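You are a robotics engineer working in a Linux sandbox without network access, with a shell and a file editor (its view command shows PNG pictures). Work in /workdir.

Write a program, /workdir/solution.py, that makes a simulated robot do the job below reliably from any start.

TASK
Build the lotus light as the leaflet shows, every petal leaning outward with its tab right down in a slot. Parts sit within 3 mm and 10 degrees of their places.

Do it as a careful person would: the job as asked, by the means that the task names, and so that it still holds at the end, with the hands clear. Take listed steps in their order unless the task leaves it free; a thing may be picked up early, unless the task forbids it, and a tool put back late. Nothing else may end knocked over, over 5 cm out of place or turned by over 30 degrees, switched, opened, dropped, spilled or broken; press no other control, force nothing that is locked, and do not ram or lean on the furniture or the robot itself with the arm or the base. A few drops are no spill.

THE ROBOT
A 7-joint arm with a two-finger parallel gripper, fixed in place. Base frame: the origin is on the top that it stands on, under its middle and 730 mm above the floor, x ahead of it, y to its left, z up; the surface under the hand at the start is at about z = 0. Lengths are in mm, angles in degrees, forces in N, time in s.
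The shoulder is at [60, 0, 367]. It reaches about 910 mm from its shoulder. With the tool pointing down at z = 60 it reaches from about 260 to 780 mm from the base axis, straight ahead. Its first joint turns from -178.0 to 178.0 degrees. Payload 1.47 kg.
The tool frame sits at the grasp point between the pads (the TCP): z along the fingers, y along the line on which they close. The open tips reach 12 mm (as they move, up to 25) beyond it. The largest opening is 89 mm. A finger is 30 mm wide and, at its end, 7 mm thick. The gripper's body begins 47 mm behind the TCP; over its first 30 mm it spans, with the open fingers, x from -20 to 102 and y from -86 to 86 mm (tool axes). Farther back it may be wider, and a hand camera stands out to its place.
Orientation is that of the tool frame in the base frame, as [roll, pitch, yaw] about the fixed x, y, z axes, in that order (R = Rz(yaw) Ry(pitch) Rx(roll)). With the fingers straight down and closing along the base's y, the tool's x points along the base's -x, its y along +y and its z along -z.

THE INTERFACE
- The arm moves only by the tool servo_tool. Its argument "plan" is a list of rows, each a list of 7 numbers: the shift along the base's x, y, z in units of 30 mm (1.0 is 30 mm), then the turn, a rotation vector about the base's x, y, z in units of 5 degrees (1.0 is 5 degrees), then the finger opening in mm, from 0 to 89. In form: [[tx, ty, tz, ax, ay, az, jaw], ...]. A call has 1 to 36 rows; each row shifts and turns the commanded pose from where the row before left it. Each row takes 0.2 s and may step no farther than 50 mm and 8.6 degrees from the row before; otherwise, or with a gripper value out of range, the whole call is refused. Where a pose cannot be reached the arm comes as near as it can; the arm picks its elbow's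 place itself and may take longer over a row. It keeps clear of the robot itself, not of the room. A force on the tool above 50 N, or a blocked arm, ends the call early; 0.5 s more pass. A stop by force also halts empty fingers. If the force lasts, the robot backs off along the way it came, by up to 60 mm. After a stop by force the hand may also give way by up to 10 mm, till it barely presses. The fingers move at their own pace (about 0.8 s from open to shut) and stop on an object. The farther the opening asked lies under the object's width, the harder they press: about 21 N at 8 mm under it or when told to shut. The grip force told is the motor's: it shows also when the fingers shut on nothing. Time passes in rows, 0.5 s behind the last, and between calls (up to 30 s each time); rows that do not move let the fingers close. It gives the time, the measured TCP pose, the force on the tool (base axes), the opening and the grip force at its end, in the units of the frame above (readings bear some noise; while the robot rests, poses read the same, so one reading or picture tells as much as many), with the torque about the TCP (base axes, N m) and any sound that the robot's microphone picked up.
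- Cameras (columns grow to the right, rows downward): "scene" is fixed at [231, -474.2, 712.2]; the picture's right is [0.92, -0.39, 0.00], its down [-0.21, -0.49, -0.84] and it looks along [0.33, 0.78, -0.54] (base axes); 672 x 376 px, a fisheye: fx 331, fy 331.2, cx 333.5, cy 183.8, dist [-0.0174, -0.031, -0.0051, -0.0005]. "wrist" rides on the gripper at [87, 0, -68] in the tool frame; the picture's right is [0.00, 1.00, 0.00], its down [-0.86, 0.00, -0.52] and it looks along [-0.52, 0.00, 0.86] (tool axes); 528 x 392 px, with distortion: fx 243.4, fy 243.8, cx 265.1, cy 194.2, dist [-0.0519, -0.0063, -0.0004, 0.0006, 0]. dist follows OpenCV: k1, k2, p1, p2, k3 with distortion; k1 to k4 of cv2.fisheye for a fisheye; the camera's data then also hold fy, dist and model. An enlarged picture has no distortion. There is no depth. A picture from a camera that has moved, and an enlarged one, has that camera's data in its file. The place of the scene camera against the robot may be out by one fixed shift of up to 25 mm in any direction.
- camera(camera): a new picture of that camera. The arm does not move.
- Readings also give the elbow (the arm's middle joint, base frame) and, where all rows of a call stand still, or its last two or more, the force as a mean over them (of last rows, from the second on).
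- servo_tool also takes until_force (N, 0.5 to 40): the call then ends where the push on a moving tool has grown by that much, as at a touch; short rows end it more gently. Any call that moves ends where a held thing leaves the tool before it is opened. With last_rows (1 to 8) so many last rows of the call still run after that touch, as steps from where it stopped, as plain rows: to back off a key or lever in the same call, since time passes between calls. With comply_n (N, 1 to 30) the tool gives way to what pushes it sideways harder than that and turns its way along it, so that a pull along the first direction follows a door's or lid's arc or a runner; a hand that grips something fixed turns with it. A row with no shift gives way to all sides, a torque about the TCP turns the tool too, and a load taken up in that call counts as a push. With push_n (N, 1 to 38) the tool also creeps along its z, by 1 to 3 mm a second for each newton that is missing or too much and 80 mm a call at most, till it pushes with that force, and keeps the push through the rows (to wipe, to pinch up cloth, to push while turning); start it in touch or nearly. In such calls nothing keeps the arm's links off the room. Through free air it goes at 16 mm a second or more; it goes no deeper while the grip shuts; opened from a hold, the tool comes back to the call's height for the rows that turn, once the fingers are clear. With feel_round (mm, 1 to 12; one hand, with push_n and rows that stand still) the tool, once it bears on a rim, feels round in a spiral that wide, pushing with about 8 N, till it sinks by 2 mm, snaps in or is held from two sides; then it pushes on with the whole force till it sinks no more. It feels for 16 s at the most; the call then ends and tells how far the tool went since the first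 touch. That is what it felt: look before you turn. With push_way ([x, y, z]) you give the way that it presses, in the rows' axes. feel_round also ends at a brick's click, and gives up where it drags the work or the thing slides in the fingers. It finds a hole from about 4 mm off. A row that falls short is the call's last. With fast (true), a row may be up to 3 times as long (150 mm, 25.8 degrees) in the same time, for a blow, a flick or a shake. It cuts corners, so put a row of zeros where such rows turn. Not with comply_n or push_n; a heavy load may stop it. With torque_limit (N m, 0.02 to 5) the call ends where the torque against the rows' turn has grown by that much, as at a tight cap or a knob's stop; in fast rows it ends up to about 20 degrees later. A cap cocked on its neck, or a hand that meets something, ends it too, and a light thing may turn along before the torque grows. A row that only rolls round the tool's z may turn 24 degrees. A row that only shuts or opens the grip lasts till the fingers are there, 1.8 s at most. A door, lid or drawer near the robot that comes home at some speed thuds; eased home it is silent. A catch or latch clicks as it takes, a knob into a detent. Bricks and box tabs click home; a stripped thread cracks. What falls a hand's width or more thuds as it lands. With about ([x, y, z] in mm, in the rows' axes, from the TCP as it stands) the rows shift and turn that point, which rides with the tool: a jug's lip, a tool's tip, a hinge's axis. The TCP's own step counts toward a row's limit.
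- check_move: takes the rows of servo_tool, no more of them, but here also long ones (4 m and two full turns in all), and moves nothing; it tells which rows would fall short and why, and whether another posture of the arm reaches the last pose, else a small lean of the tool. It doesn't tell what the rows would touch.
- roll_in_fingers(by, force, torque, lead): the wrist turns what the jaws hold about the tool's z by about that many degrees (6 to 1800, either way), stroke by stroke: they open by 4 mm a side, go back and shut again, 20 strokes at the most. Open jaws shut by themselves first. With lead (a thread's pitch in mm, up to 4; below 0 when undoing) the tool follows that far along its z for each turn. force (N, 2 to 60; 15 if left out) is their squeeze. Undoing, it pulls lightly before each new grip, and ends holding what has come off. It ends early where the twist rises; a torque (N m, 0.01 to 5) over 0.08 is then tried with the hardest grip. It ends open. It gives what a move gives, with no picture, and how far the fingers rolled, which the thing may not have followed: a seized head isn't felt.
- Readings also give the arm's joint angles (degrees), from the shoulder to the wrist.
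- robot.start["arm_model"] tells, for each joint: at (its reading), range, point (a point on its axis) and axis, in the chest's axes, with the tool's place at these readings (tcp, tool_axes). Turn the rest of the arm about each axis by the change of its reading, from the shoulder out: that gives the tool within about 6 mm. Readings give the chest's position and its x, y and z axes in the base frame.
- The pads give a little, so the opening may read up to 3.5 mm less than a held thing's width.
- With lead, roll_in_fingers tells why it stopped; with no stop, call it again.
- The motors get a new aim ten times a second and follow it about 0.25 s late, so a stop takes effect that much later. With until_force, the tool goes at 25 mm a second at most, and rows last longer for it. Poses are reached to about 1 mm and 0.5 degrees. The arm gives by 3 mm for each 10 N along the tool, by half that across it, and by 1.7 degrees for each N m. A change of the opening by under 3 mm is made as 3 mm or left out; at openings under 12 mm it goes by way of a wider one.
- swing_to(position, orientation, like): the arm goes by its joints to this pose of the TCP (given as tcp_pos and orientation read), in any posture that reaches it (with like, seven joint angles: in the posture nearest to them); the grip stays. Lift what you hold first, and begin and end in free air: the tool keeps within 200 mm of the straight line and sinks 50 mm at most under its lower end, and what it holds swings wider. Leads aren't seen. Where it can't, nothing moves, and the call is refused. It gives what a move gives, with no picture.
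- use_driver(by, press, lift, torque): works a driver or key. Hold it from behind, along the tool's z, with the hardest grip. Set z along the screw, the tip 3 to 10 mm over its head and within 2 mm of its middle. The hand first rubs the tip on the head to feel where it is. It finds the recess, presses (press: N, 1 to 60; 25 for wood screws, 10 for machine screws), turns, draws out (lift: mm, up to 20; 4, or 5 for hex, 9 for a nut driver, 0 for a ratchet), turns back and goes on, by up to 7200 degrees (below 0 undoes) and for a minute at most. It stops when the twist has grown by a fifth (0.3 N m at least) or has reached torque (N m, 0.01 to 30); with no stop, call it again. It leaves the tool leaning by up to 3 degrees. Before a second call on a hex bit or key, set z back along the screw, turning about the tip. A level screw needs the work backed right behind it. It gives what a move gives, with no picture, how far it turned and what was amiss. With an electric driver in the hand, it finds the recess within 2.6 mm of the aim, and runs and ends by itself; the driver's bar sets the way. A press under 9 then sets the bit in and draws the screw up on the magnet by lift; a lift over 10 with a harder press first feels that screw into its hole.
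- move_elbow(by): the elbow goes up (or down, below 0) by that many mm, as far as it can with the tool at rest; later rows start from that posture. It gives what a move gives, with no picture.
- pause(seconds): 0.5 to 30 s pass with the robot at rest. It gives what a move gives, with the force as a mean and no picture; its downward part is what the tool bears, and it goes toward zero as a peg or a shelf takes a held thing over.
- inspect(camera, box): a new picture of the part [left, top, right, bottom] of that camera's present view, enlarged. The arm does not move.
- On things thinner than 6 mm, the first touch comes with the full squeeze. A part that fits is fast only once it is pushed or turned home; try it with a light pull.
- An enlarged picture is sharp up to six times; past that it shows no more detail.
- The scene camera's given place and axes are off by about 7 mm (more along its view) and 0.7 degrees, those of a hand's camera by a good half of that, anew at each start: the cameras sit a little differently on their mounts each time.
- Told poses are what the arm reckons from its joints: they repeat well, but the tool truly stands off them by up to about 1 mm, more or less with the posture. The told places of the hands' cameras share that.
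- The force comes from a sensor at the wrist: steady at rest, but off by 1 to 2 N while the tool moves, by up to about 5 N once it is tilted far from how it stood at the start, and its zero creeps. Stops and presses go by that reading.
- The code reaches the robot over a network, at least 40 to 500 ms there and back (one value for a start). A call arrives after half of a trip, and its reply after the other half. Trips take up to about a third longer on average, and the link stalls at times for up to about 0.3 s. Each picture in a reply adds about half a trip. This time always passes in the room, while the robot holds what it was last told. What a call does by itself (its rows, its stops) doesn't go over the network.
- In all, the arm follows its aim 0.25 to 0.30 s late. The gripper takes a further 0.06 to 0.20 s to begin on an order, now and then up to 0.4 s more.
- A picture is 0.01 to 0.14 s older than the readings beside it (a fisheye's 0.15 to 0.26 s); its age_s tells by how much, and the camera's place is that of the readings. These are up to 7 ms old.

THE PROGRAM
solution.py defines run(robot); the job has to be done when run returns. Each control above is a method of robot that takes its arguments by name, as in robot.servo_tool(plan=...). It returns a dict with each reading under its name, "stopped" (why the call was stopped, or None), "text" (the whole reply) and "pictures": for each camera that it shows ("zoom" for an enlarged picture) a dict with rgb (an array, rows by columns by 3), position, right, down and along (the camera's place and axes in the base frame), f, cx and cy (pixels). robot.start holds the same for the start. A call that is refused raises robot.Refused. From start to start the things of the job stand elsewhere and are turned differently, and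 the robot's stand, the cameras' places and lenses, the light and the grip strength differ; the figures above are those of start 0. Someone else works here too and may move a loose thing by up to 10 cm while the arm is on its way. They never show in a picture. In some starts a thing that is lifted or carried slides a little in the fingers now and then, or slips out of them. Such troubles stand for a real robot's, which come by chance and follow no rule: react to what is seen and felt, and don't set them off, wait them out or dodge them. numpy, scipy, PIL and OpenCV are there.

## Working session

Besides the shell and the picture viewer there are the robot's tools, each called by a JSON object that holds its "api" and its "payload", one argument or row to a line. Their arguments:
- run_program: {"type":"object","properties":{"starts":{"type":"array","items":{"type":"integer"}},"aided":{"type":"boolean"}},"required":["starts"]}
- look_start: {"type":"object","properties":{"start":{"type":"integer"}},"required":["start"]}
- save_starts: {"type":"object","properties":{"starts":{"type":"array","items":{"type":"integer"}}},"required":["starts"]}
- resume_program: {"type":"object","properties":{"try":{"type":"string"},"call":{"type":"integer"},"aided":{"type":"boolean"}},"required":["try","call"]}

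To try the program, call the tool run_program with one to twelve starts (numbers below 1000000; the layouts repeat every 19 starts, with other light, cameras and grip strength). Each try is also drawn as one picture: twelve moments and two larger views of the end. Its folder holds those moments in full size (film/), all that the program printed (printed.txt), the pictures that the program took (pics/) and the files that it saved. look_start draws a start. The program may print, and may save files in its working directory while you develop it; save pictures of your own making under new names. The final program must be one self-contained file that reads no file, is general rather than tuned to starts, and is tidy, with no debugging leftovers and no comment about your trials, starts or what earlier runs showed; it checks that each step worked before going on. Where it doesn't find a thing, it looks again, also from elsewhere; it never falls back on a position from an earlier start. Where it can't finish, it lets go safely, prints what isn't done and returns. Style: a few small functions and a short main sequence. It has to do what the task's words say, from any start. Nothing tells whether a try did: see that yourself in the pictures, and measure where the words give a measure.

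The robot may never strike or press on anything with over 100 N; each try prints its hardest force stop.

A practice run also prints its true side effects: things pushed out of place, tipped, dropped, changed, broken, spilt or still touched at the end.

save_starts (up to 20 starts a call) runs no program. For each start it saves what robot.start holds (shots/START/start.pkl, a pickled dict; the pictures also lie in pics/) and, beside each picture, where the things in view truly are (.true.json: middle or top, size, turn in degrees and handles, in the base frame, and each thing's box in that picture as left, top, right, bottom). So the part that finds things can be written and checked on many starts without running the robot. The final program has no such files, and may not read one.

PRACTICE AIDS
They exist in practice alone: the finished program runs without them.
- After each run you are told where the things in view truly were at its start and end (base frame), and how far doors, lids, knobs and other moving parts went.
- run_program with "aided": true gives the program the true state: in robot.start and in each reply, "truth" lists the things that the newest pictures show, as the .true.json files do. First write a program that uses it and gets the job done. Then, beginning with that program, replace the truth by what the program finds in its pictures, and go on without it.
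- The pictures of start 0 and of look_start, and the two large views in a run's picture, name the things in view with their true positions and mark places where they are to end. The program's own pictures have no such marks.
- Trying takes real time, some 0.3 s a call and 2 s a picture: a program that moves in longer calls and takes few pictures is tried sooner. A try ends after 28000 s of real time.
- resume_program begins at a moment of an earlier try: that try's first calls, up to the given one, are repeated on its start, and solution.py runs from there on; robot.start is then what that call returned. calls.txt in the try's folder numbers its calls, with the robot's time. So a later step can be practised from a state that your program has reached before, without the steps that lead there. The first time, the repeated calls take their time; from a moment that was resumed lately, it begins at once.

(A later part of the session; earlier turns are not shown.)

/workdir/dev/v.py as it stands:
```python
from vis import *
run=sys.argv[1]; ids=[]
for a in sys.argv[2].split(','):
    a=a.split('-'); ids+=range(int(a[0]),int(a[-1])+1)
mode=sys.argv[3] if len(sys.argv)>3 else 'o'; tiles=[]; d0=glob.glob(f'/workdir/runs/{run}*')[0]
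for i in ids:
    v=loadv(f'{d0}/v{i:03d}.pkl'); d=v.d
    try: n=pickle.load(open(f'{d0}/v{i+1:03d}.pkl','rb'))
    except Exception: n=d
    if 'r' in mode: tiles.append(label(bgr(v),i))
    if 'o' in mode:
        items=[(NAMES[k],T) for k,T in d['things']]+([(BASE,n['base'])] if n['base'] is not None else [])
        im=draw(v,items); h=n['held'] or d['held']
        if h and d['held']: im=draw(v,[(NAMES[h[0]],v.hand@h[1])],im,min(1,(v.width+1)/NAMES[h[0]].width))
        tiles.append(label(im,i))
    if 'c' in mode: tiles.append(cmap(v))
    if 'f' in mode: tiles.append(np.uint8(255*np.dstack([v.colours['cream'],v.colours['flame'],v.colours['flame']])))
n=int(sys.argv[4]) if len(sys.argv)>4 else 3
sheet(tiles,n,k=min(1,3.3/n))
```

View /workdir/runs/018_start9/film.png

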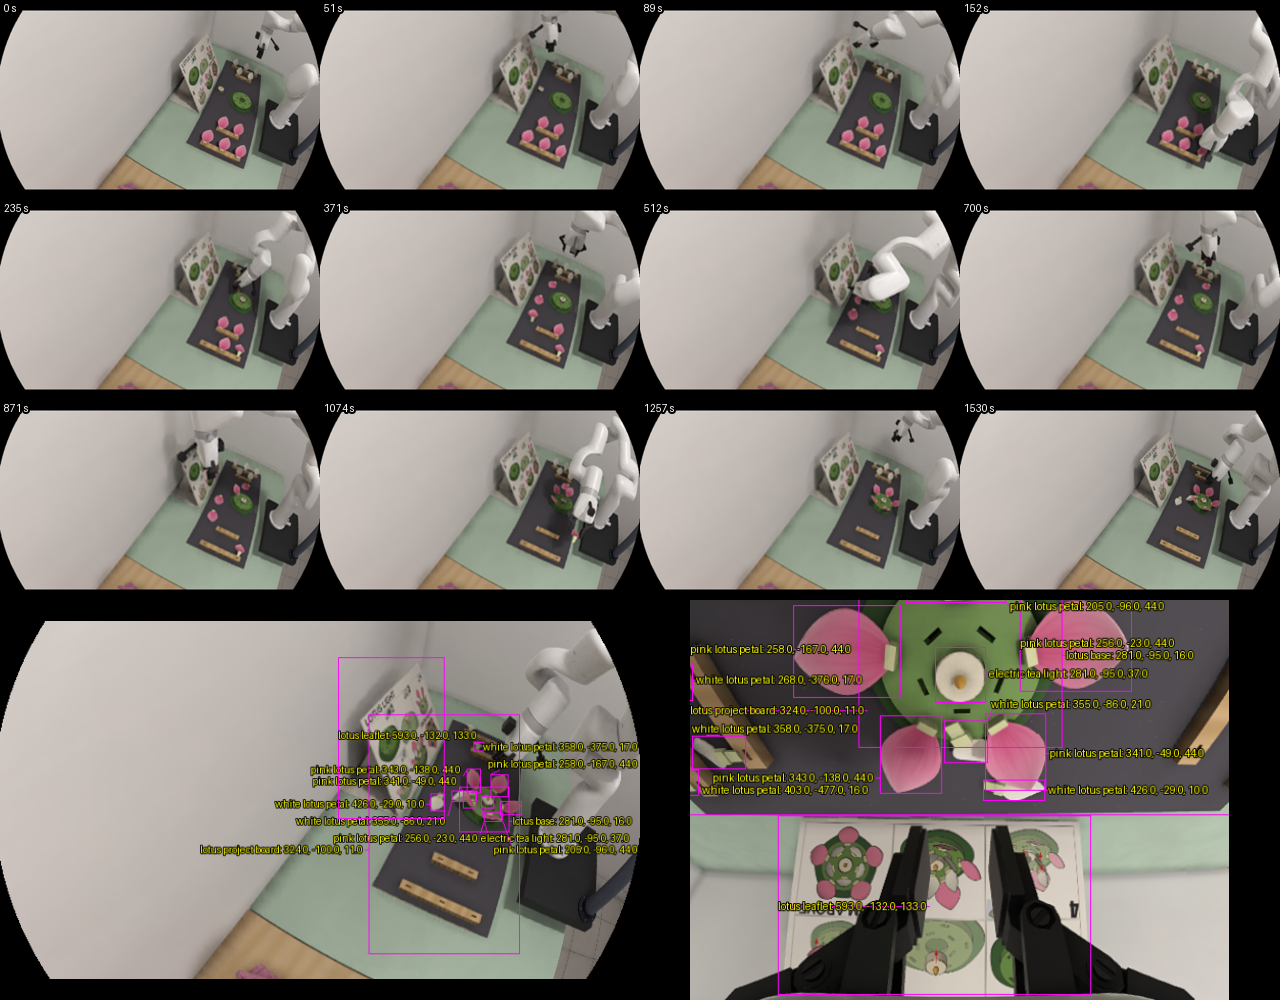

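```bash
cd /workdir && grep -v "^detect\|^SWING\|^photo" runs/018_start9/log.txt | cut -c1-170 | sed -n 140,400p
```

```text
  seen [-0.02  0.55 -0.88]<[-0.9  0.2 -0.1] 0.69
  closed 52.40 3.70 [1.10 -1.00 1.90]
  grip 44.42 56.00 27.10
  grip 44.42 56.00 26.90
  held [-0.72 -0.43  1.17]<[-0.1  2.1 -0.1] 0.80 56.00 26.90
place pink petal -8.10 True None
  reach True [ 63.  37. -88. 150.  -6.  42. 110.]
  grip 44.42 56.00 26.90
survey [ 251.13 -289.74   25.  ] [[pink petal [-100.57  347.69   28.63]<[-89.7  65.8   0.4]] [pink petal [ 93.48 214.99  15.69]<[-78.5  51.6   0.3]] [pink petal [97.24 30
PICK pink petal [ 93.48 214.99  15.69]<[-78.5  51.6   0.3] grasp [-12.    0.   15.5]<[0. 5. 0.] lean 46.56 24.59
  reach True [ -88.   42.   78.  140.    3.   47. -111.]
  seen [ 0.44  0.43 -0.57]<[0.  0.6 0.1] 0.87
  seen [ 0.76  0.26 -0.87]<[-0.3  0.1 -0.4] 0.76
  closed 51.10 1.60 [0.50 -1.90 1.90]
  grip 44.42 43.20 4.70
  grip 44.42 43.20 5.10
  held [-0.86 -0.05  0.65]<[0.3 0.6 0.3] 0.84 43.20 5.10
place pink petal 5.55 True None
  reach True [109.  36. -74. 138. -11.  50. 120.]
  grip 44.42 43.20 5.20
survey [431.35  50.64  25.  ] [[pink petal [-100.57  347.69   28.63]<[-89.7  65.8   0.4]] [white petal [  79.42 -330.46   21.93]<[-89.8   1.9   0.4]] [pink petal [ -70.72
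PICK pink petal [106.61 151.02  14.78]<[100.6  51.5  -1. ] grasp [-12.   0.  17.]<[ 0. 10.  0.] lean 41.46 26.23
  reach True [ 60.   8. -27. 138. -41.  59. 141.]
  seen [0.59 0.22 0.05]<[ 0.2 -0.2  0.4] 0.88
  seen [-0.39 -1.08  0.  ]<[ 0.1 -0.2  0.1] 0.48
!! Looking again: the pink petal is no longer where it was.
survey [423.7  87.7  25. ] [[pink petal [-100.57  347.69   28.63]<[-89.7  65.8   0.4]] [white petal [  79.42 -330.46   21.93]<[-89.8   1.9   0.4]] [pink petal [ -70.72 -1
PICK pink petal [107.   151.29  15.49]<[100.3  51.3  -1.3] grasp [-12.    0.   15.5]<[0. 5. 0.] lean 46.27 27.44
  reach True [ 58.  11. -22. 136. -43.  63. 144.]
  seen [ 0.45  0.7  -0.32]<[0.4 0.5 0.6] 0.86
  seen [ 0.89 -0.38 -0.28]<[0.3 0.2 0.3] 0.48
!! Looking again: the pink petal is no longer where it was.
survey [423.8  88.9  25. ] [[pink petal [-100.57  347.69   28.63]<[-89.7  65.8   0.4]] [white petal [  79.42 -330.46   21.93]<[-89.8   1.9   0.4]] [pink petal [ -70.72 -1
PICK pink petal [106.59 151.05  15.06]<[100.4  51.3  -1.2] grasp [-12.   0.  17.]<[ 0. 15.  0.] lean 36.30 28.65
  reach True [ 57.   5. -27. 140. -40.  56. 138.]
  seen [ 0.49  0.2  -0.15]<[0.4 0.3 0.5] 0.89
  seen [ 0.57 -0.13 -0.14]<[-0.2  0.3 -0.4] 0.64
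  closed 49.20 3.40 [-0.20 0.20 3.10]
  move 570.60 short by [ 0.12  0.28 -0.56] stopped in row 1: the held thing left the tool; the commanded pose is now the measured one []
  grip 44.42 44.00 0.20
!! Looking again: the pink petal is not in the fingers.
survey [423.6  86.9  25. ] [[pink petal [-100.57  347.69   28.63]<[-89.7  65.8   0.4]] [white petal [  79.42 -330.46   21.93]<[-89.8   1.9   0.4]] [pink petal [ -70.72 -1
PICK pink petal [ -70.72 -186.22   15.23]<[47.9 51.2  1.7] grasp [-12.    0.   15.5]<[ 0. 10.  0.] lean 41.22 29.91
  reach True [ 64.  38. -89. 150.  -2.  42. 105.]
  seen [ 0.22  0.45 -0.6 ]<[-1.   0.6 -0.6] 0.86
  seen [-0.14  0.05 -0.14]<[-2.3  0.2 -2.2] 0.57
  closed 51.60 3.00 [0.80 1.20 3.30]
  move 607.20 short by [-0.17 -0.55  0.33] stopped in row 1: the held thing left the tool; the commanded pose is now the measured one []
  grip 44.42 44.00 0.10
!! Looking again: the pink petal is not in the fingers.
survey [ 278.4 -260.    25. ] [[pink petal [-100.57  347.69   28.63]<[-89.7  65.8   0.4]] [white petal [  79.42 -330.46   21.93]<[-89.8   1.9   0.4]] [white petal [-101.0
PICK pink petal [  34.9  -145.56   15.57]<[61.1 51.6  1.5] grasp [-12.    0.   15.5]<[ 0. 15.  0.] lean 36.57 33.08
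  reach True [ 13.   6. -31. 140. -42.  54. 133.]
  seen [ 0.39  0.12 -0.84]<[-0.8  0.5 -0.7] 0.85
  seen [ 0.42 -0.15 -1.03]<[-1.5 -0.1 -1.6] 0.66
  closed 51.10 2.90 [0.20 0.10 3.90]
  grip 44.42 43.20 5.60
  grip 44.42 43.20 5.00
  held [-1.24 -0.16  0.11]<[1.2 1.1 0.9] 0.79 43.20 5.00
  reach True [  5.  -3. -22. 144. 164. -25.  32.]
  grip 44.42 43.20 5.30
place pink petal 15.99 True 0
  base [-0.3  -0.52  0.61]<[ 0. -0. -0.] 0.97
  grip 44.42 43.20 4.80
  held [0.33 0.46 0.49]<[-0.2  0.   0.2] 0.67 43.20 4.80
  base [-0.03 -0.02 -0.28]<[-0.1  0.1 -0. ] 0.82
  enter 14 [ 0.06 -0.33 28.75]<[-0.   0.   0.2] tip [ 0.06 -0.27 14.75] [0.20 -0.30 -0.10]
  grip 44.42 43.20 5.40
  held [-0.07 -0.28  0.02]<[-2.2  0.1 -2.4] 0.63 43.20 5.40
  base [-0.    0.1   0.82]<[ 0.1 -0.1 -0. ] 0.79
  enter 3 [ 0.43  0.31 16.55]<[-2.3  0.1 -2.1] tip [ 0.38 -0.2   2.56] [0.60 -0.40 0.40]
  grip 44.42 44.00 6.70
  held [-2.56  0.43  2.99]<[-3.9  5.7 -3.6] 0.63 44.00 6.70
  base [-0.02 -0.04 -0.42]<[-0.1  0.   0. ] 0.74
  enter -4 [-2.44  0.63 13.53]<[-4.   5.5 -3.5] tip [-3.84 -0.14 -0.38] [1.30 0.40 0.50]
  grip 44.42 43.20 5.40
  held [ 0.83 -0.74 -0.96]<[ 2.5 -1.   0.9] 0.50 43.20 5.40
  base [ 0.05 -0.03 -0.21]<[0. 0. 0.] 0.70
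  enter 14 [ 1.6  -0.78 27.33]<[ 2.7 -1.   0.7] tip [ 1.85 -0.6  13.33] [0.30 -0.10 -0.60]
  grip 44.42 43.20 4.60
  held [-0.11  0.09  0.19]<[ 1.  -0.5  1.4] 0.59 43.20 4.60
  base [ 0.01 -0.01 -0.09]<[-0.  0.  0.] 0.70
  enter 3 [ 0.09 -0.45 17.1 ]<[ 1.2 -0.7  1.4] tip [ 0.25 -0.11  3.1 ] [0.40 0.20 -0.20]
  move 673.80 short by [0.37 0.03 4.73] stopped in row 1: the force on the tool changed by as much as was asked; the commanded pos []
  grip 44.42 43.20 4.80
  held [-3.44 -0.5   4.07]<[1.1 7.7 0.4] 0.66 43.20 4.80
  base [-0.04  0.01  0.24]<[ 0. -0. -0.] 0.67
  enter -4 [-2.84  0.07 18.46]<[1.6 7.1 1. ] tip [-4.58  0.28  4.57] [0.50 0.10 0.20]
  grip 44.42 43.20 5.10
  held [-0.49  0.01  0.1 ]<[0.6 1.  0.3] 0.58 43.20 5.10
  base [ 0.  0. -0.]<[-0.  0. -0.] 0.67
  enter 14 [-0.26 -0.31 27.91]<[1.  1.  0.4] tip [-0.51 -0.2  13.91] [0.90 -0.20 -0.10]
  grip 44.42 43.20 5.70
  held [ 0.35 -0.11 -0.07]<[-0.6 -0.8 -0.6] 0.62 43.20 5.70
  base [-0.01  0.01  0.03]<[-0.  0. -0.] 0.66
  enter 3 [-0.01 -0.15 17.03]<[-0.3 -0.5 -0.3] tip [ 0.12 -0.22  3.03] [0.30 0.20 0.00]
  move 681.40 short by [ 0.19 -0.73  2.68] stopped in row 1: the force on the tool changed by as much as was asked; the commanded pos []
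  grip 44.42 43.20 4.70
  held [-3.99 -0.46  4.79]<[0.7 9.2 0. ] 0.66 43.20 4.70
  base [-0.01  0.02  0.08]<[-0. -0. -0.] 0.67
  enter -4 [-3.26 -1.02 17.33]<[ 1.   8.9 -0. ] tip [-5.43 -1.06  3.5 ] [0.20 -0.70 -0.40]
  grip 44.42 43.20 4.60
  held [-0.38 -0.2  -0.08]<[0.7 0.1 0.6] 0.65 43.20 4.60
  base [ 0.03 -0.02 -0.13]<[-0.  0. -0.] 0.70
  enter 14 [-0.72  0.41 28.55]<[0.5 0.3 0.8] tip [-0.8   0.61 14.55] [0.40 -0.80 -0.20]
  grip 44.42 43.20 4.40
  held [-0.03  0.07  0.05]<[0.1 0.1 0.1] 0.67 43.20 4.40
  base [-0.01  0.01  0.04]<[-0. -0. -0.] 0.75
  enter 3 [-0.48  0.27 16.74]<[-0.2  0.3  0.3] tip [-0.55  0.33  2.74] [0.20 -0.90 -0.10]
  move 688.70 short by [-0.64 -0.16  4.92] stopped in row 1: the force on the tool changed by as much as was asked; the commanded pos []
  grip 44.42 43.20 4.80
  held [-3.42 -0.21  4.05]<[ 0.   8.  -0.4] 0.66 43.20 4.80
  base [-0.01  0.01  0.02]<[ 0. -0. -0.] 0.76
  enter -4 [-4.03 -0.59 18.98]<[-0.1  8.3 -0.1] tip [-6.04 -0.62  5.12] [0.50 0.00 -0.40]
!! Looking again: the pink petal did not go into its seat.
  base [-0.55  2.47 -0.21]<[-0.1  0.  -0. ] 0.22
  sits tea light [ 0.13 -0.53  0.33]<[ 0.2  0.2 -0.4] 0.88
survey [288.19 -99.74  25.  ] [[pink petal [-100.57  347.69   28.63]<[-89.7  65.8   0.4]] [white petal [  79.42 -330.46   21.93]<[-89.8   1.9   0.4]] [white petal [-101.0
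place pink petal 45.90 False None
  reach True [ -4.  -2. -30. 144. -12.  39.  97.]
  grip 44.42 43.20 5.10
survey [ 357.05 -250.28   25.  ] [[pink petal [-100.57  347.69   28.63]<[-89.7  65.8   0.4]] [white petal [  79.42 -330.46   21.93]<[-89.8   1.9   0.4]] [white petal [-10
PICK pink petal [  32.9  -149.34   15.64]<[62.2 51.   1.7] grasp [-12.    0.   15.5]<[ 0. 10.  0.] lean 41.05 42.73
  reach True [ 66.  41. -81. 142.   1.  42. 102.]
  seen [ 0.41  0.24 -0.63]<[-0.8  0.8 -0.5] 0.88
  seen [ 0.52 -0.06 -0.68]<[-1.5  0.5 -1.4] 0.69
  closed 51.60 2.10 [0.10 1.20 2.90]
  grip 44.42 45.60 3.40
  grip 44.42 45.60 3.80
  held [-0.87  0.69  0.48]<[0.5 1.2 0.4] 0.81 45.60 3.80
  reach True [   1.  -29.  -33.  169.  -37.   29. -143.]
  grip 44.42 45.60 3.50
place pink petal 11.30 True 0
  base [-0.01  0.1   0.25]<[ 0. -0. -0.] 0.98
  grip 44.42 45.60 3.60
  held [ 0.36 -0.09 -0.08]<[ 0.3 -0.3 -0.1] 0.73 45.60 3.60
  base [-0.03 -0.01  0.38]<[-0.  -0.  -0.1] 0.86
  enter 14 [ 0.88  0.2  27.32]<[ 0.3 -0.3 -0. ] tip [ 0.96  0.2  13.32] [0.70 0.00 -0.50]
  grip 44.42 45.60 3.80
  held [-0.03 -0.02 -0.01]<[-0.4  0.1 -0.3] 0.74 45.60 3.80
  base [ 0.01  0.02 -0.21]<[-0.  0.  0.] 0.96
  enter 3 [ 0.   -0.07 17.34]<[-0.5 -0.1 -0.3] tip [ 0.03 -0.14  3.34] [0.70 -0.10 -0.20]
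  grip 44.42 45.60 3.10
  held [-0.29  0.03  0.28]<[0.  0.2 0.1] 0.75 45.60 3.10
  base [-0.    0.02  0.45]<[ 0. -0. -0.] 0.80
  enter -4 [-0.13 -0.07 10.48]<[-0.1  0.6  0. ] tip [-0.27 -0.07 -3.52] [0.20 -0.20 -0.10]
  move 779.00 short by [ 0.27 -0.61  1.19] stopped in row 3: the force on the tool changed by as much as was asked; the commanded pos []
  home [ 0.44 -0.45 -0.28]<[-0.2  0.2 -0.2] [0.20 -0.50 -0.40] 45.60 3.80
  base [-0.25  0.39 -0.08]<[-0.  0.  0.] 0.98
  sits pink petal [ 0.96 -0.11 -0.27]<[-0.2  1.8 -0.1] 0.83
PICK pink petal [106.61 156.32  14.63]<[102.4  51.3  -1.2] grasp [-12.   0.  17.]<[ 0. 10.  0.] lean 41.27 43.63
  reach True [ 59.   7. -25. 139. -43.  59. 141.]
  seen [ 0.19  0.4  -0.07]<[0.4 0.1 0.6] 0.88
  seen [ 0.97 -0.82 -0.7 ]<[ 2.1 -1.1 -0.3] 0.44
!! Looking again: the pink petal is no longer where it was.
survey [422.5  93.9  25. ] [[pink petal [-100.57  347.69   28.63]<[-89.7  65.8   0.4]] [white petal [  79.42 -330.46   21.93]<[-89.8   1.9   0.4]] [white petal [-101.05 -
PICK pink petal [ -69.33 -184.57   15.62]<[46.8 50.8  2.1] grasp [-12.    0.   15.5]<[ 0. 15.  0.] lean 35.88 45.01
  reach True [-11.  -2. -20. 148. -45.  55. 136.]
  seen [ 0.54  0.75 -0.2 ]<[-1.3  1.3 -0.8] 0.85
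  seen [0.57 0.45 0.05]<[-1.9  0.8 -1.4] 0.62
  closed 49.20 3.70 [-0.20 1.50 4.30]
  move 826.40 short by [ 0.2  -0.04 -0.35] stopped in row 1: the held thing left the tool; the commanded pose is now the measured one []
  grip 44.42 44.40 0.00
!! Looking again: the pink petal is not in the fingers.
survey [ 280.  -259.1   25. ] [[pink petal [-100.57  347.69   28.63]<[-89.7  65.8   0.4]] [white petal [  79.42 -330.46   21.93]<[-89.8   1.9   0.4]] [white petal [-101.0
PICK pink petal [106.9  156.62  15.1 ]<[102.6  51.4  -1. ] grasp [-12.    0.   15.5]<[ 0. 15.  0.] lean 36.39 48.34
  reach True [ 54.   5. -23. 140. -41.  55. 138.]
  seen [ 0.36  0.78 -0.19]<[0.3 0.3 0.6] 0.88
  seen [ 0.4   0.6  -0.22]<[ 0.  -0.1  0.3] 0.76
  closed 51.60 2.60 [-1.30 0.30 2.80]
  move 862.80 short by [ 0.1   0.15 -0.19] stopped in row 1: the held thing left the tool; the commanded pose is now the measured one []
  grip 44.42 44.40 0.10
!! Looking again: the pink petal is not in the fingers.
survey [422.9  90.3  25. ] [[pink petal [-100.57  347.69   28.63]<[-89.7  65.8   0.4]] [white petal [  79.42 -330.46   21.93]<[-89.8   1.9   0.4]] [white petal [-101.05 -
PICK pink petal [106.01 160.15  15.06]<[102.6  51.3  -1.1] grasp [-12.    0.   15.5]<[ 0. 10.  0.] lean 41.35 49.68
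  reach True [ 60.   8. -25. 138. -42.  59. 141.]
  seen [ 0.52  0.51 -0.14]<[0.3 0.1 0.6] 0.87
  seen [ 0.38  0.43 -0.08]<[0.3 0.2 0.6] 0.83
  closed 51.10 1.70 [0.30 0.20 1.40]
  grip 44.42 43.60 5.10
  grip 44.42 43.60 4.90
  held [-1.18  0.63  0.34]<[ 0.3  0.8 -0.1] 0.75 43.60 4.90
  reach True [  -5.   -0.  -19.  142. -163.  -34.  -74.]
  grip 44.42 43.60 4.40
place pink petal 10.63 True 0
  base [ 0.2  -0.92  0.  ]<[0. 0. 0.] 0.96
  grip 44.42 43.60 4.60
  held [ 0.17 -0.1   0.33]<[-0.   0.4 -0.2] 0.78 43.60 4.60
  base [ 0.02 -0.    0.08]<[-0.  0. -0.] 0.95
  enter 14 [-0.61 -0.23 29.02]<[-0.1  0.7 -0.1] tip [-0.77 -0.25 15.02] [0.60 0.00 -0.30]
  grip 44.42 43.60 4.80
  held [-0.13 -0.02  0.13]<[0.1 0.  0.1] 0.78 43.60 4.80
  base [-0.03  0.06 -0.15]<[0.1 0.  0. ] 0.93
  enter 3 [-0.53  0.2  18.01]<[-0.1  0.1 -0. ] tip [-0.55  0.19  4.01] [0.80 -0.40 -0.30]
  grip 44.42 43.60 4.90
  held [-0.46 -0.04  0.44]<[-0.1  0.4 -0.2] 0.75 43.60 4.90
  base [ 0.03 -0.03 -0.05]<[-0.1  0.  -0. ] 0.96
  enter -4 [-0.67  0.53 10.33]<[-0.1  0.5 -0.3] tip [-0.79  0.46 -3.67] [0.10 -0.60 -0.10]
  move 916.10 short by [1.12 0.26 1.35] stopped in row 3: the force on the tool changed by as much as was asked; the commanded pos []
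  home [ 1.07 -0.63 -0.15]<[-0.1 -0.  -0.3] [0.10 -0.20 0.30] 43.60 5.10
  base [ 0.07 -0.16  0.23]<[-0. -0.  0.] 0.98
  sits pink petal [ 0.74 -0.29  0.09]<[-0.   2.1  0.1] 0.82
PICK pink petal [ -66.38 -182.24   15.4 ]<[47.8 51.1  1.8] grasp [-12.    0.   15.5]<[ 0. 15.  0.] lean 36.17 50.82
  reach True [ -9.  -2. -22. 148. -45.  55. 136.]
  seen [ 0.66  0.73 -0.24]<[-1.   0.9 -0.8] 0.86
  seen [0.38 0.35 0.05]<[-2.3  1.  -2.4] 0.56
  move 937.10 short by [1.38 0.77 2.2 ] stopped in row 1: the held thing left the tool; the commanded pose is now the measured one []
  closed 45.20 11.20 [0.30 1.90 4.10]
  move 940.80 short by [ 0.88 -0.32 -0.92] stopped in row 1: the held thing left the tool; the commanded pose is now the measured one []
  grip 44.42 44.00 0.10
!! Looking again: the pink petal is not in the fingers.
survey [ 284.  -255.9   25. ] [[pink petal [-100.57  347.69   28.63]<[-89.7  65.8   0.4]] [white petal [  79.42 -330.46   21.93]<[-89.8   1.9   0.4]] [white petal [-101.0
PICK pink petal [97.76 29.97 14.88]<[84.9 50.7  0.1] grasp [-12.    0.   15.5]<[ 0. 15.  0.] lean 35.73 54.59
  reach True [ 37.   4. -25. 141. -41.  55. 136.]
  seen [0.59 0.73 0.03]<[-0.1  0.7 -0.2] 0.87
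  seen [0.53 0.48 0.09]<[-0.4  0.8 -0.6] 0.69
  closed 51.60 2.40 [-1.40 0.50 3.90]
  grip 44.42 43.20 5.10
  grip 44.42 43.20 5.40
  held [-1.27  0.41  0.43]<[0.5 1.2 0.1] 0.76 43.20 5.40
  reach True [-13.   0.  -2. 146. 152. -38. 116.]
  grip 44.42 43.20 5.20
place pink petal 16.32 True 0
  base [-0.17  0.92 -0.11]<[ 0. -0.  0.] 0.98
  grip 44.42 43.20 4.80
  held [0.48 0.06 0.32]<[ 0.7 -0.2  0.2] 0.76 43.20 4.80
  base [-0.07 -0.08 -0.28]<[ 0.  -0.   0.1] 0.95
  enter 14 [-0.08 -0.4  28.11]<[ 0.8 -0.3 -0. ] tip [-0.02 -0.41 14.11] [0.20 0.00 -0.20]
  grip 44.42 43.20 4.80
  held [-0.1  -0.08  0.02]<[-0.6  0.3 -0.5] 0.69 43.20 4.80
  base [0.12 0.06 0.58]<[ 0. -0. -0.] 0.90
  enter 3 [ 0.31 -0.12 16.92]<[-0.4 -0.  -0.5] tip [ 0.32 -0.23  2.92] [0.80 0.10 -0.20]
  grip 44.42 43.20 4.50
  held [-0.53 -0.06  0.43]<[-0.4  0.8 -0.5] 0.73 43.20 4.50
  base [-0.07 -0.   -0.22]<[-0. -0.  0.] 0.95
  enter -4 [-0.4  -0.28 10.68]<[-0.4  0.7 -0.7] tip [-0.57 -0.46 -3.32] [0.50 0.00 0.10]
  move 1016.50 short by [-0.17 -0.91  1.19] stopped in row 4: the force on the tool changed by as much as was asked; the commanded pos []
  home [ 0.93  0.06 -0.31]<[ 0.  -0.  -0.1] [-0.30 -0.70 1.10] 43.60 5.00
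  base [0.32 0.03 0.14]<[ 0.1  0.  -0. ] 0.98
  sits pink petal [ 0.62 -0.37  0.17]<[-0.2  2.3 -0.4] 0.82
PICK pink petal [-100.57  347.69   28.63]<[-89.7  65.8   0.4] grasp [-8.5  0.  12.5]<[ 0. 15.  0.] lean 50.77 55.82
  reach True [  98.  -42. -114.  165. -138.  -16.   32.]
  seen [ 0.4   0.28 -0.68]<[ 0.1 -0.1  0.1] 0.89
  seen [ 0.47 -0.15 -0.68]<[-0.4 -0.4 -0.9] 0.63
  closed 47.20 17.10 [-0.20 -1.60 1.80]
  grip 44.42 45.20 3.90
  grip 44.42 45.20 3.50
  held [-1.9   0.28  0.21]<[0.5 0.5 0.3] 0.74 45.20 3.50
  reach True [ -30.    2.    2.  146. -164.  -44. -149.]
  grip 44.42 45.20 3.30
place pink petal 15.55 True 0
  base [ 0.27 -0.12 -0.26]<[-0. -0. -0.] 0.98
  grip 44.42 45.20 3.90
  held [-0.35  0.03  0.86]<[-0.3  1.3  0.1] 0.85 45.20 3.90
  base [ 0.02  0.07 -0.16]<[-0.1 -0.  -0. ] 0.93
  enter 14 [ 0.02  0.24 28.87]<[-0.3  1.3  0.4] tip [-0.3   0.34 14.88] [0.60 -0.30 -0.30]
  grip 44.42 45.20 3.10
  held [-0.2   0.07  0.17]<[ 0.1 -0.2  0.2] 0.87 45.20 3.10
  base [-0.02 -0.03  0.02]<[ 0. -0. -0.] 0.96
  enter 3 [-0.16  0.18 17.07]<[-0.2 -0.1  0.2] tip [-0.14  0.24  3.07] [0.40 0.20 -0.30]
  grip 44.42 45.20 3.90
```

```bash
cd /workdir && grep -v "^detect\|^SWING\|^photo" runs/018_start9/log.txt | cut -c1-170 | sed -n 400,700p; ls runs/018_start9 | grep -v "^v"
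```

```text
  grip 44.42 45.20 3.90
  held [-0.84  0.04  0.71]<[0.1 1.4 0.2] 0.86 45.20 3.90
  base [-0.   -0.01 -0.01]<[ 0. -0.  0.] 0.95
  enter -4 [-0.99  0.21 10.69]<[-0.1  1.3  0.4] tip [-1.31  0.31 -3.31] [0.00 0.00 -0.30]
  move 1113.20 short by [0.22 0.7  1.7 ] stopped in row 3: the force on the tool changed by as much as was asked; the commanded pos []
  home [ 0.51 -0.28  0.22]<[-0.   0.1  0.2] [0.30 0.40 0.00] 45.20 4.30
  base [-0.24  0.04  0.17]<[-0.2  0.   0. ] 0.98
  sits pink petal [ 0.82 -0.22  0.13]<[0.2 2.2 0.5] 0.82
PICK pink petal [ -62.84 -180.29   14.85]<[49.  51.2  1.5] grasp [-8.5  0.  15.5]<[ 0. 50.  0.] lean 1.51 57.80
  reach True [ -17.   20.  -38.  122. -165.  -45. -113.]
  seen [ 0.56  0.22 -0.25]<[-0.9  0.2 -0.6] 0.86
  seen [ 0.19 -0.23 -0.01]<[-1.4  0.4 -1.6] 0.60
  closed 49.20 3.70 [0.00 1.00 2.00]
  grip 44.42 44.80 4.40
  grip 44.42 44.40 4.50
  held [-0.86 -0.24  0.57]<[ 1.  -0.1  1.2] 0.69 44.40 4.50
place pink petal 49.80 False None
  reach True [  42.   22.  -35.  116. -165.  -44. -103.]
  grip 44.42 44.80 3.80
survey [431.35  50.64  25.  ] [[white petal [  79.42 -330.46   21.93]<[-89.8   1.9   0.4]] [white petal [-101.05 -329.92   21.85]<[-89.8   2.1   0.2]] [white petal [ -11.
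PICK pink petal [106.59 151.1   15.15]<[100.3  51.4  -0.8] grasp [-12.    0.   15.5]<[ 0. 15.  0.] lean 36.36 59.87
  reach True [ 38.   5.  -7. 139. -41.  57. 139.]
  seen [ 0.41  0.23 -0.38]<[0.3 0.3 0.4] 0.89
  seen [ 0.12 -0.21 -0.03]<[-0.7  0.4 -1. ] 0.57
  move 1178.60 short by [ 0.18 -0.04  0.18] stopped in row 1: the force on the tool changed by as much as was asked; the commanded pos []
  move 1181.20 short by [0.6 0.6 1. ] stopped in row 1: the held thing left the tool; the commanded pose is now the measured one []
  closed 50.80 2.10 [0.70 0.20 0.70]
  grip 44.42 44.40 3.90
  grip 44.42 44.40 4.00
  held [-1.2   0.04 -0.2 ]<[0.5 0.4 0.7] 0.74 44.40 4.00
  reach True [  53.   22.  -87.  145. -162.  -49.  129.]
  grip 44.42 44.40 4.20
place pink petal 15.55 True 0
  base [-0.49  0.18 -0.16]<[ 0. -0.  0.] 0.97
  grip 44.42 44.40 3.50
  held [-0.19 -0.1  -0.11]<[-0.2  0.7 -0.3] 0.78 44.40 3.50
  base [-0.05 -0.   -0.72]<[ 0.1 -0.  -0. ] 0.76
  enter 14 [-0.19 -0.03 28.47]<[-0.2  0.4 -0.2] tip [-0.29 -0.08 14.47] [0.80 -0.50 -0.30]
  grip 44.42 44.40 4.30
  held [-0.11  0.04  0.13]<[ 0.2 -0.   0.1] 0.79 44.40 4.30
  base [-0.   -0.    0.34]<[-0.1  0.   0. ] 0.88
  enter 3 [-0.09  0.08 17.37]<[0.3 0.  0.1] tip [-0.09  0.1   3.37] [0.80 -0.10 -0.20]
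  grip 44.42 44.40 4.30
  held [-0.85 -0.02  0.86]<[0.1 1.5 0.1] 0.81 44.40 4.30
  base [ 0.02 -0.    0.13]<[ 0.  0. -0.] 0.91
  enter -4 [-0.67 -0.11 10.8 ]<[-0.1  1.6  0.2] tip [-1.07 -0.06 -3.2 ] [0.20 -0.30 -0.10]
  move 1216.70 short by [-0.48  0.15  1.26] stopped in row 4: the force on the tool changed by as much as was asked; the commanded pos []
  home [ 0.31 -0.22 -0.2 ]<[-0.1  0.2 -0.1] [1.10 -0.40 -0.20] 44.40 4.20
  base [0.45 0.05 0.23]<[0. 0. 0.] 0.96
  sits pink petal [ 0.62 -0.21  0.19]<[-0.1  2.   0. ] 0.84
PICK white petal [  79.42 -330.46   21.93]<[-89.8   1.9   0.4] grasp [-5.    0.   14.62]<[ 0. -5.  0.] lean 6.87 60.90
  reach True [ -55.   29.    2.  100.    4.   56. -146.]
  seen [ 0.02 -0.63  0.42]<[-0.   0.3 -0.4] 0.79
  seen [ 0.06 -0.78  0.72]<[-0.1  0.1 -0.4] 0.64
  closed 34.80 3.50 [0.10 0.80 1.40]
  grip 30.30 40.00 0.00
!! Looking again: the white petal is not in the fingers.
survey [ 404.2 -436.6   25. ] [[white petal [-101.05 -329.92   21.85]<[-89.8   2.1   0.2]] [white petal [ -56.03 -229.93   21.94]<[-89.6   2.2   0.1]] [white petal [ -11.
PICK white petal [ -56.03 -229.93   21.94]<[-89.6   2.2   0.1] grasp [-5.    0.   14.62]<[ 0. -5.  0.] lean 7.23 65.97
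  reach True [ -45.    3.  -15.  137.    6.   46. -155.]
  seen [ 0.45 -0.07  0.31]<[-0.2 -0.1 -0.1] 0.79
  seen [0.47 0.02 1.21]<[-0.2 -0.8 -0. ] 0.74
  closed 36.90 2.00 [0.70 -0.20 1.20]
  move 1281.40 short by [ 0.25 -0.11 -0.37] stopped in row 1: the held thing left the tool; the commanded pose is now the measured one []
  grip 30.30 30.00 0.00
!! Looking again: the white petal is not in the fingers.
survey [ 269.2 -336.    25. ] [[white petal [  77.81 -352.89   24.4 ]<[-77.7  88.6  13. ]] [white petal [-101.23 -330.05   22.04]<[-89.4   2.   -0.3]] [white petal [ -56.
PICK white petal [-101.23 -330.05   22.04]<[-89.4   2.   -0.3] grasp [-5.    0.   14.62]<[0. 5. 0.] lean 2.98 69.34
  reach True [ -74.    9.    5.  132.   -3.   37. -157.]
  seen [0.16 0.1  0.38]<[-0.4  0.1  0.3] 0.78
  seen [0.9  0.07 1.91]<[-0.5 -2.4  0.3] 0.63
  closed 37.20 2.30 [0.50 0.60 1.00]
  grip 30.30 30.00 6.70
  grip 30.30 30.00 7.60
  held [-1.58 -0.34 -0.39]<[ 0.2  1.9 -0.1] 0.73 30.00 7.60
place white petal 6.75 True None
  reach True [ 12.   2.  15. 141. -36.  51. 132.]
  grip 30.30 30.00 7.00
survey [428.94  62.64  25.  ] [[white petal [  77.81 -352.89   24.4 ]<[-77.7  88.6  13. ]] [white petal [ -56.98 -254.02   30.82]<[ -90.4  -46.  -179.6]] [white petal [ -
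PICK white petal [ -10.83 -330.1    22.  ]<[-90.2   2.3   0.1] grasp [-5.    0.   14.62]<[  0. -10.   0.] lean 12.31 71.00
  reach True [ -74.   25.   14.  107.    0.   60. -151.]
  seen [ 0.23 -0.35  0.26]<[ 0.3 -0.2 -0.1] 0.79
  seen [ 0.17 -0.45  0.41]<[ 0.2 -0.2 -0.1] 0.69
  closed 38.40 3.50 [0.60 0.90 0.90]
  grip 30.30 41.20 27.40
  grip 30.30 41.20 27.10
  held [ 0.14 -0.43  0.2 ]<[-0.5  0.6 -0.7] 0.70 41.20 27.10
place white petal -9.48 True None
  reach True [ 95.  37. -79. 141.  -7.  48. 114.]
  grip 30.30 41.20 26.80
survey [422.46 -62.71  25.  ] [[white petal [  77.81 -352.89   24.4 ]<[-77.7  88.6  13. ]] [white petal [ -56.98 -254.02   30.82]<[ -90.4  -46.  -179.6]] [white petal [  
PICK white petal [  34.23 -230.22   22.08]<[-90.2   1.9   0.3] grasp [-5.    0.   14.62]<[0. 5. 0.] lean 3.11 74.04
  reach True [ -36.    7.  -12.  134.   -1.   37. -137.]
  seen [ 0.42 -0.56  0.41]<[ 0.4  0.3 -0.3] 0.77
  seen [ 0.54 -0.38  1.22]<[ 0.5 -0.7 -0.1] 0.57
  closed 35.60 3.00 [0.60 0.30 1.90]
  move 1435.70 short by [ 0.06 -0.26 -0.67] stopped in row 1: the held thing left the tool; the commanded pose is now the measured one []
  grip 30.30 30.00 0.00
!! Looking again: the white petal is not in the fingers.
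survey [ 358.6 -333.9   25. ] [[white petal [98.57 45.91 11.69]<[83.7 72.7 -1.2]] [white petal [102.65 169.92  11.69]<[101.   72.8  -0.2]] [white petal [ -56.89 -251.89  
PICK white petal [102.65 169.92  11.69]<[101.   72.8  -0.2] grasp [-12.     0.    17.62]<[ 0. 15.  0.] lean 57.76 78.50
  reach True [ 68.  22. -26. 129. -41.  72. 147.]
  seen [-0.64  0.17  0.01]<[ 0.1  0.5 -0. ] 0.93
  seen [-0.31 -0.26 -0.13]<[-1.9 -0.1 -1.3] 0.51
  closed 37.20 2.20 [0.20 0.00 0.00]
  grip 30.30 30.40 7.90
  grip 30.30 30.40 7.60
  held [-0.76  0.07  0.43]<[1.7 1.  0.2] 0.84 30.40 7.60
  reach True [-105.  -27.   58.  160. -120.  -40.  -97.]
  grip 30.30 30.40 7.80
place white petal 15.80 True 0
  base [ 0.61 -1.26  0.28]<[-0.1 -0.   0. ] 0.96
  grip 30.30 30.40 7.80
  held [ 0.19 -0.06  0.36]<[0.1 0.1 0. ] 0.70 30.40 7.80
  base [ 0.    0.06 -0.11]<[0. 0. 0.] 0.71
  enter 14 [-0.15 -0.16 28.72]<[0.2 0.3 0.2] tip [-0.21 -0.12 14.72] [0.40 0.10 -0.60]
  grip 30.30 30.40 7.10
  held [ 0.28  0.   -0.4 ]<[ 0.1 -0.9  0. ] 0.66 30.40 7.10
  base [-0.06 -0.03  0.27]<[-0.1  0.   0. ] 0.71
  enter 3 [ 0.39  0.31 16.15]<[ 0.3 -0.7  0.2] tip [0.56 0.36 2.15] [0.30 0.40 -0.70]
  move 1528.30 short by [-0.24 -0.49  4.25] stopped in row 1: the force on the tool changed by as much as was asked; the commanded pos []
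  grip 30.30 40.00 0.30
!! Looking again: the white petal is not in the fingers.
!! Not in place: white petal, white petal, white petal, white petal, white petal.
calls.txt
film
film.png
log.txt
pics
printed.txt
solution.py
state.pkl
```

```bash
cd /workdir && python dev/v.py 018 33-35 ro 2 && grep "^photo" runs/018_start9/log.txt | awk '{printf "%s:%s ", $2,$3}'
```

```text
1:5.40 2:10.00 3:12.80 4:17.00 5:22.00 6:26.60 7:31.50 8:37.00 9:45.20 10:51.40 11:54.10 12:57.30 13:64.40 14:66.50 15:76.10 16:108.20 17:110.80 18:112.80 19:114.70 20:120.70 21:129.60 22:132.80 23:135.80 24:143.60 25:145.50 26:159.80 27:162.20 28:164.70 29:170.90 30:173.00 31:182.70 32:212.50 33:215.20 34:217.20 35:219.20 36:222.50 37:224.40 38:226.50 39:229.40 40:231.50 41:233.40 42:236.30 43:238.40 44:240.40 45:257.10 46:259.50 47:262.70 48:278.80 49:281.40 50:284.20 51:290.30 52:292.20 53:301.90 54:320.70 55:323.20 56:326.30 57:332.30 58:334.30 59:343.90 60:368.40 61:371.20 62:374.10 63:387.50 64:389.40 65:398.60 66:426.10 67:428.70 68:450.60 69:461.70 70:463.90 71:474.00 72:499.20 73:501.70 74:504.60 75:514.40 76:516.50 77:522.80 78:525.40 79:528.20 80:537.10 81:539.20 82:545.90 83:548.30 84:551.20 85:560.10 86:562.20 87:578.20 88:580.70 89:583.50 90:596.80 91:598.90 92:614.90 93:617.50 94:620.50 95:632.90 96:635.00 97:644.10 98:659.10 99:661.80 100:663.90 101:666.00 102:669.10 103:671.40 104:673.80 105:676.60 106:679.00 107:681.40 108:684.40 109:686.80 110:688.70 111:699.50 112:702.20 113:705.50 114:725.80 115:728.60 116:731.40 117:745.50 118:747.60 119:758.10 120:770.00 121:772.70 122:774.70 123:776.60 124:782.10 125:792.80 126:795.00 127:801.40 128:803.90 129:806.60 130:815.40 131:818.00 132:834.90 133:837.40 134:840.40 135:852.70 136:854.80 137:871.10 138:873.70 139:876.60 140:885.90 141:888.90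 142:898.60 143:907.30 144:909.80 145:911.80 146:913.70 147:919.50 148:928.80 149:930.90 150:949.10 151:951.60 152:954.60 153:967.30 154:969.50 155:980.10 156:1007.30 157:1009.80 158:1011.90 159:1013.80 160:1019.70 161:1060.40 162:1062.60 163:1072.90 164:1104.30 165:1106.80 166:1108.90 167:1110.70 168:1116.40 169:1123.80 170:1125.90 171:1135.40 172:1158.30 173:1160.80 174:1163.60 175:1172.70 176:1174.80 177:1186.20 178:1207.70 179:1210.20 180:1212.20 181:1214.10 182:1220.00 183:1230.50 184:1232.70 185:1246.70 186:1249.80 187:1256.90 188:1270.80 189:1272.80 190:1287.40 191:1290.80 192:1320.10 193:1332.30 194:1334.20 195:1343.80 196:1364.50 197:1366.90 198:1369.80 199:1375.70 200:1377.80 201:1387.70 202:1413.80 203:1416.30 204:1419.40 205:1425.50 206:1427.50 207:1441.60 208:1444.60 209:1452.20 210:1465.50 211:1467.50 212:1477.00 213:1521.30 214:1524.00 215:1526.00 
```

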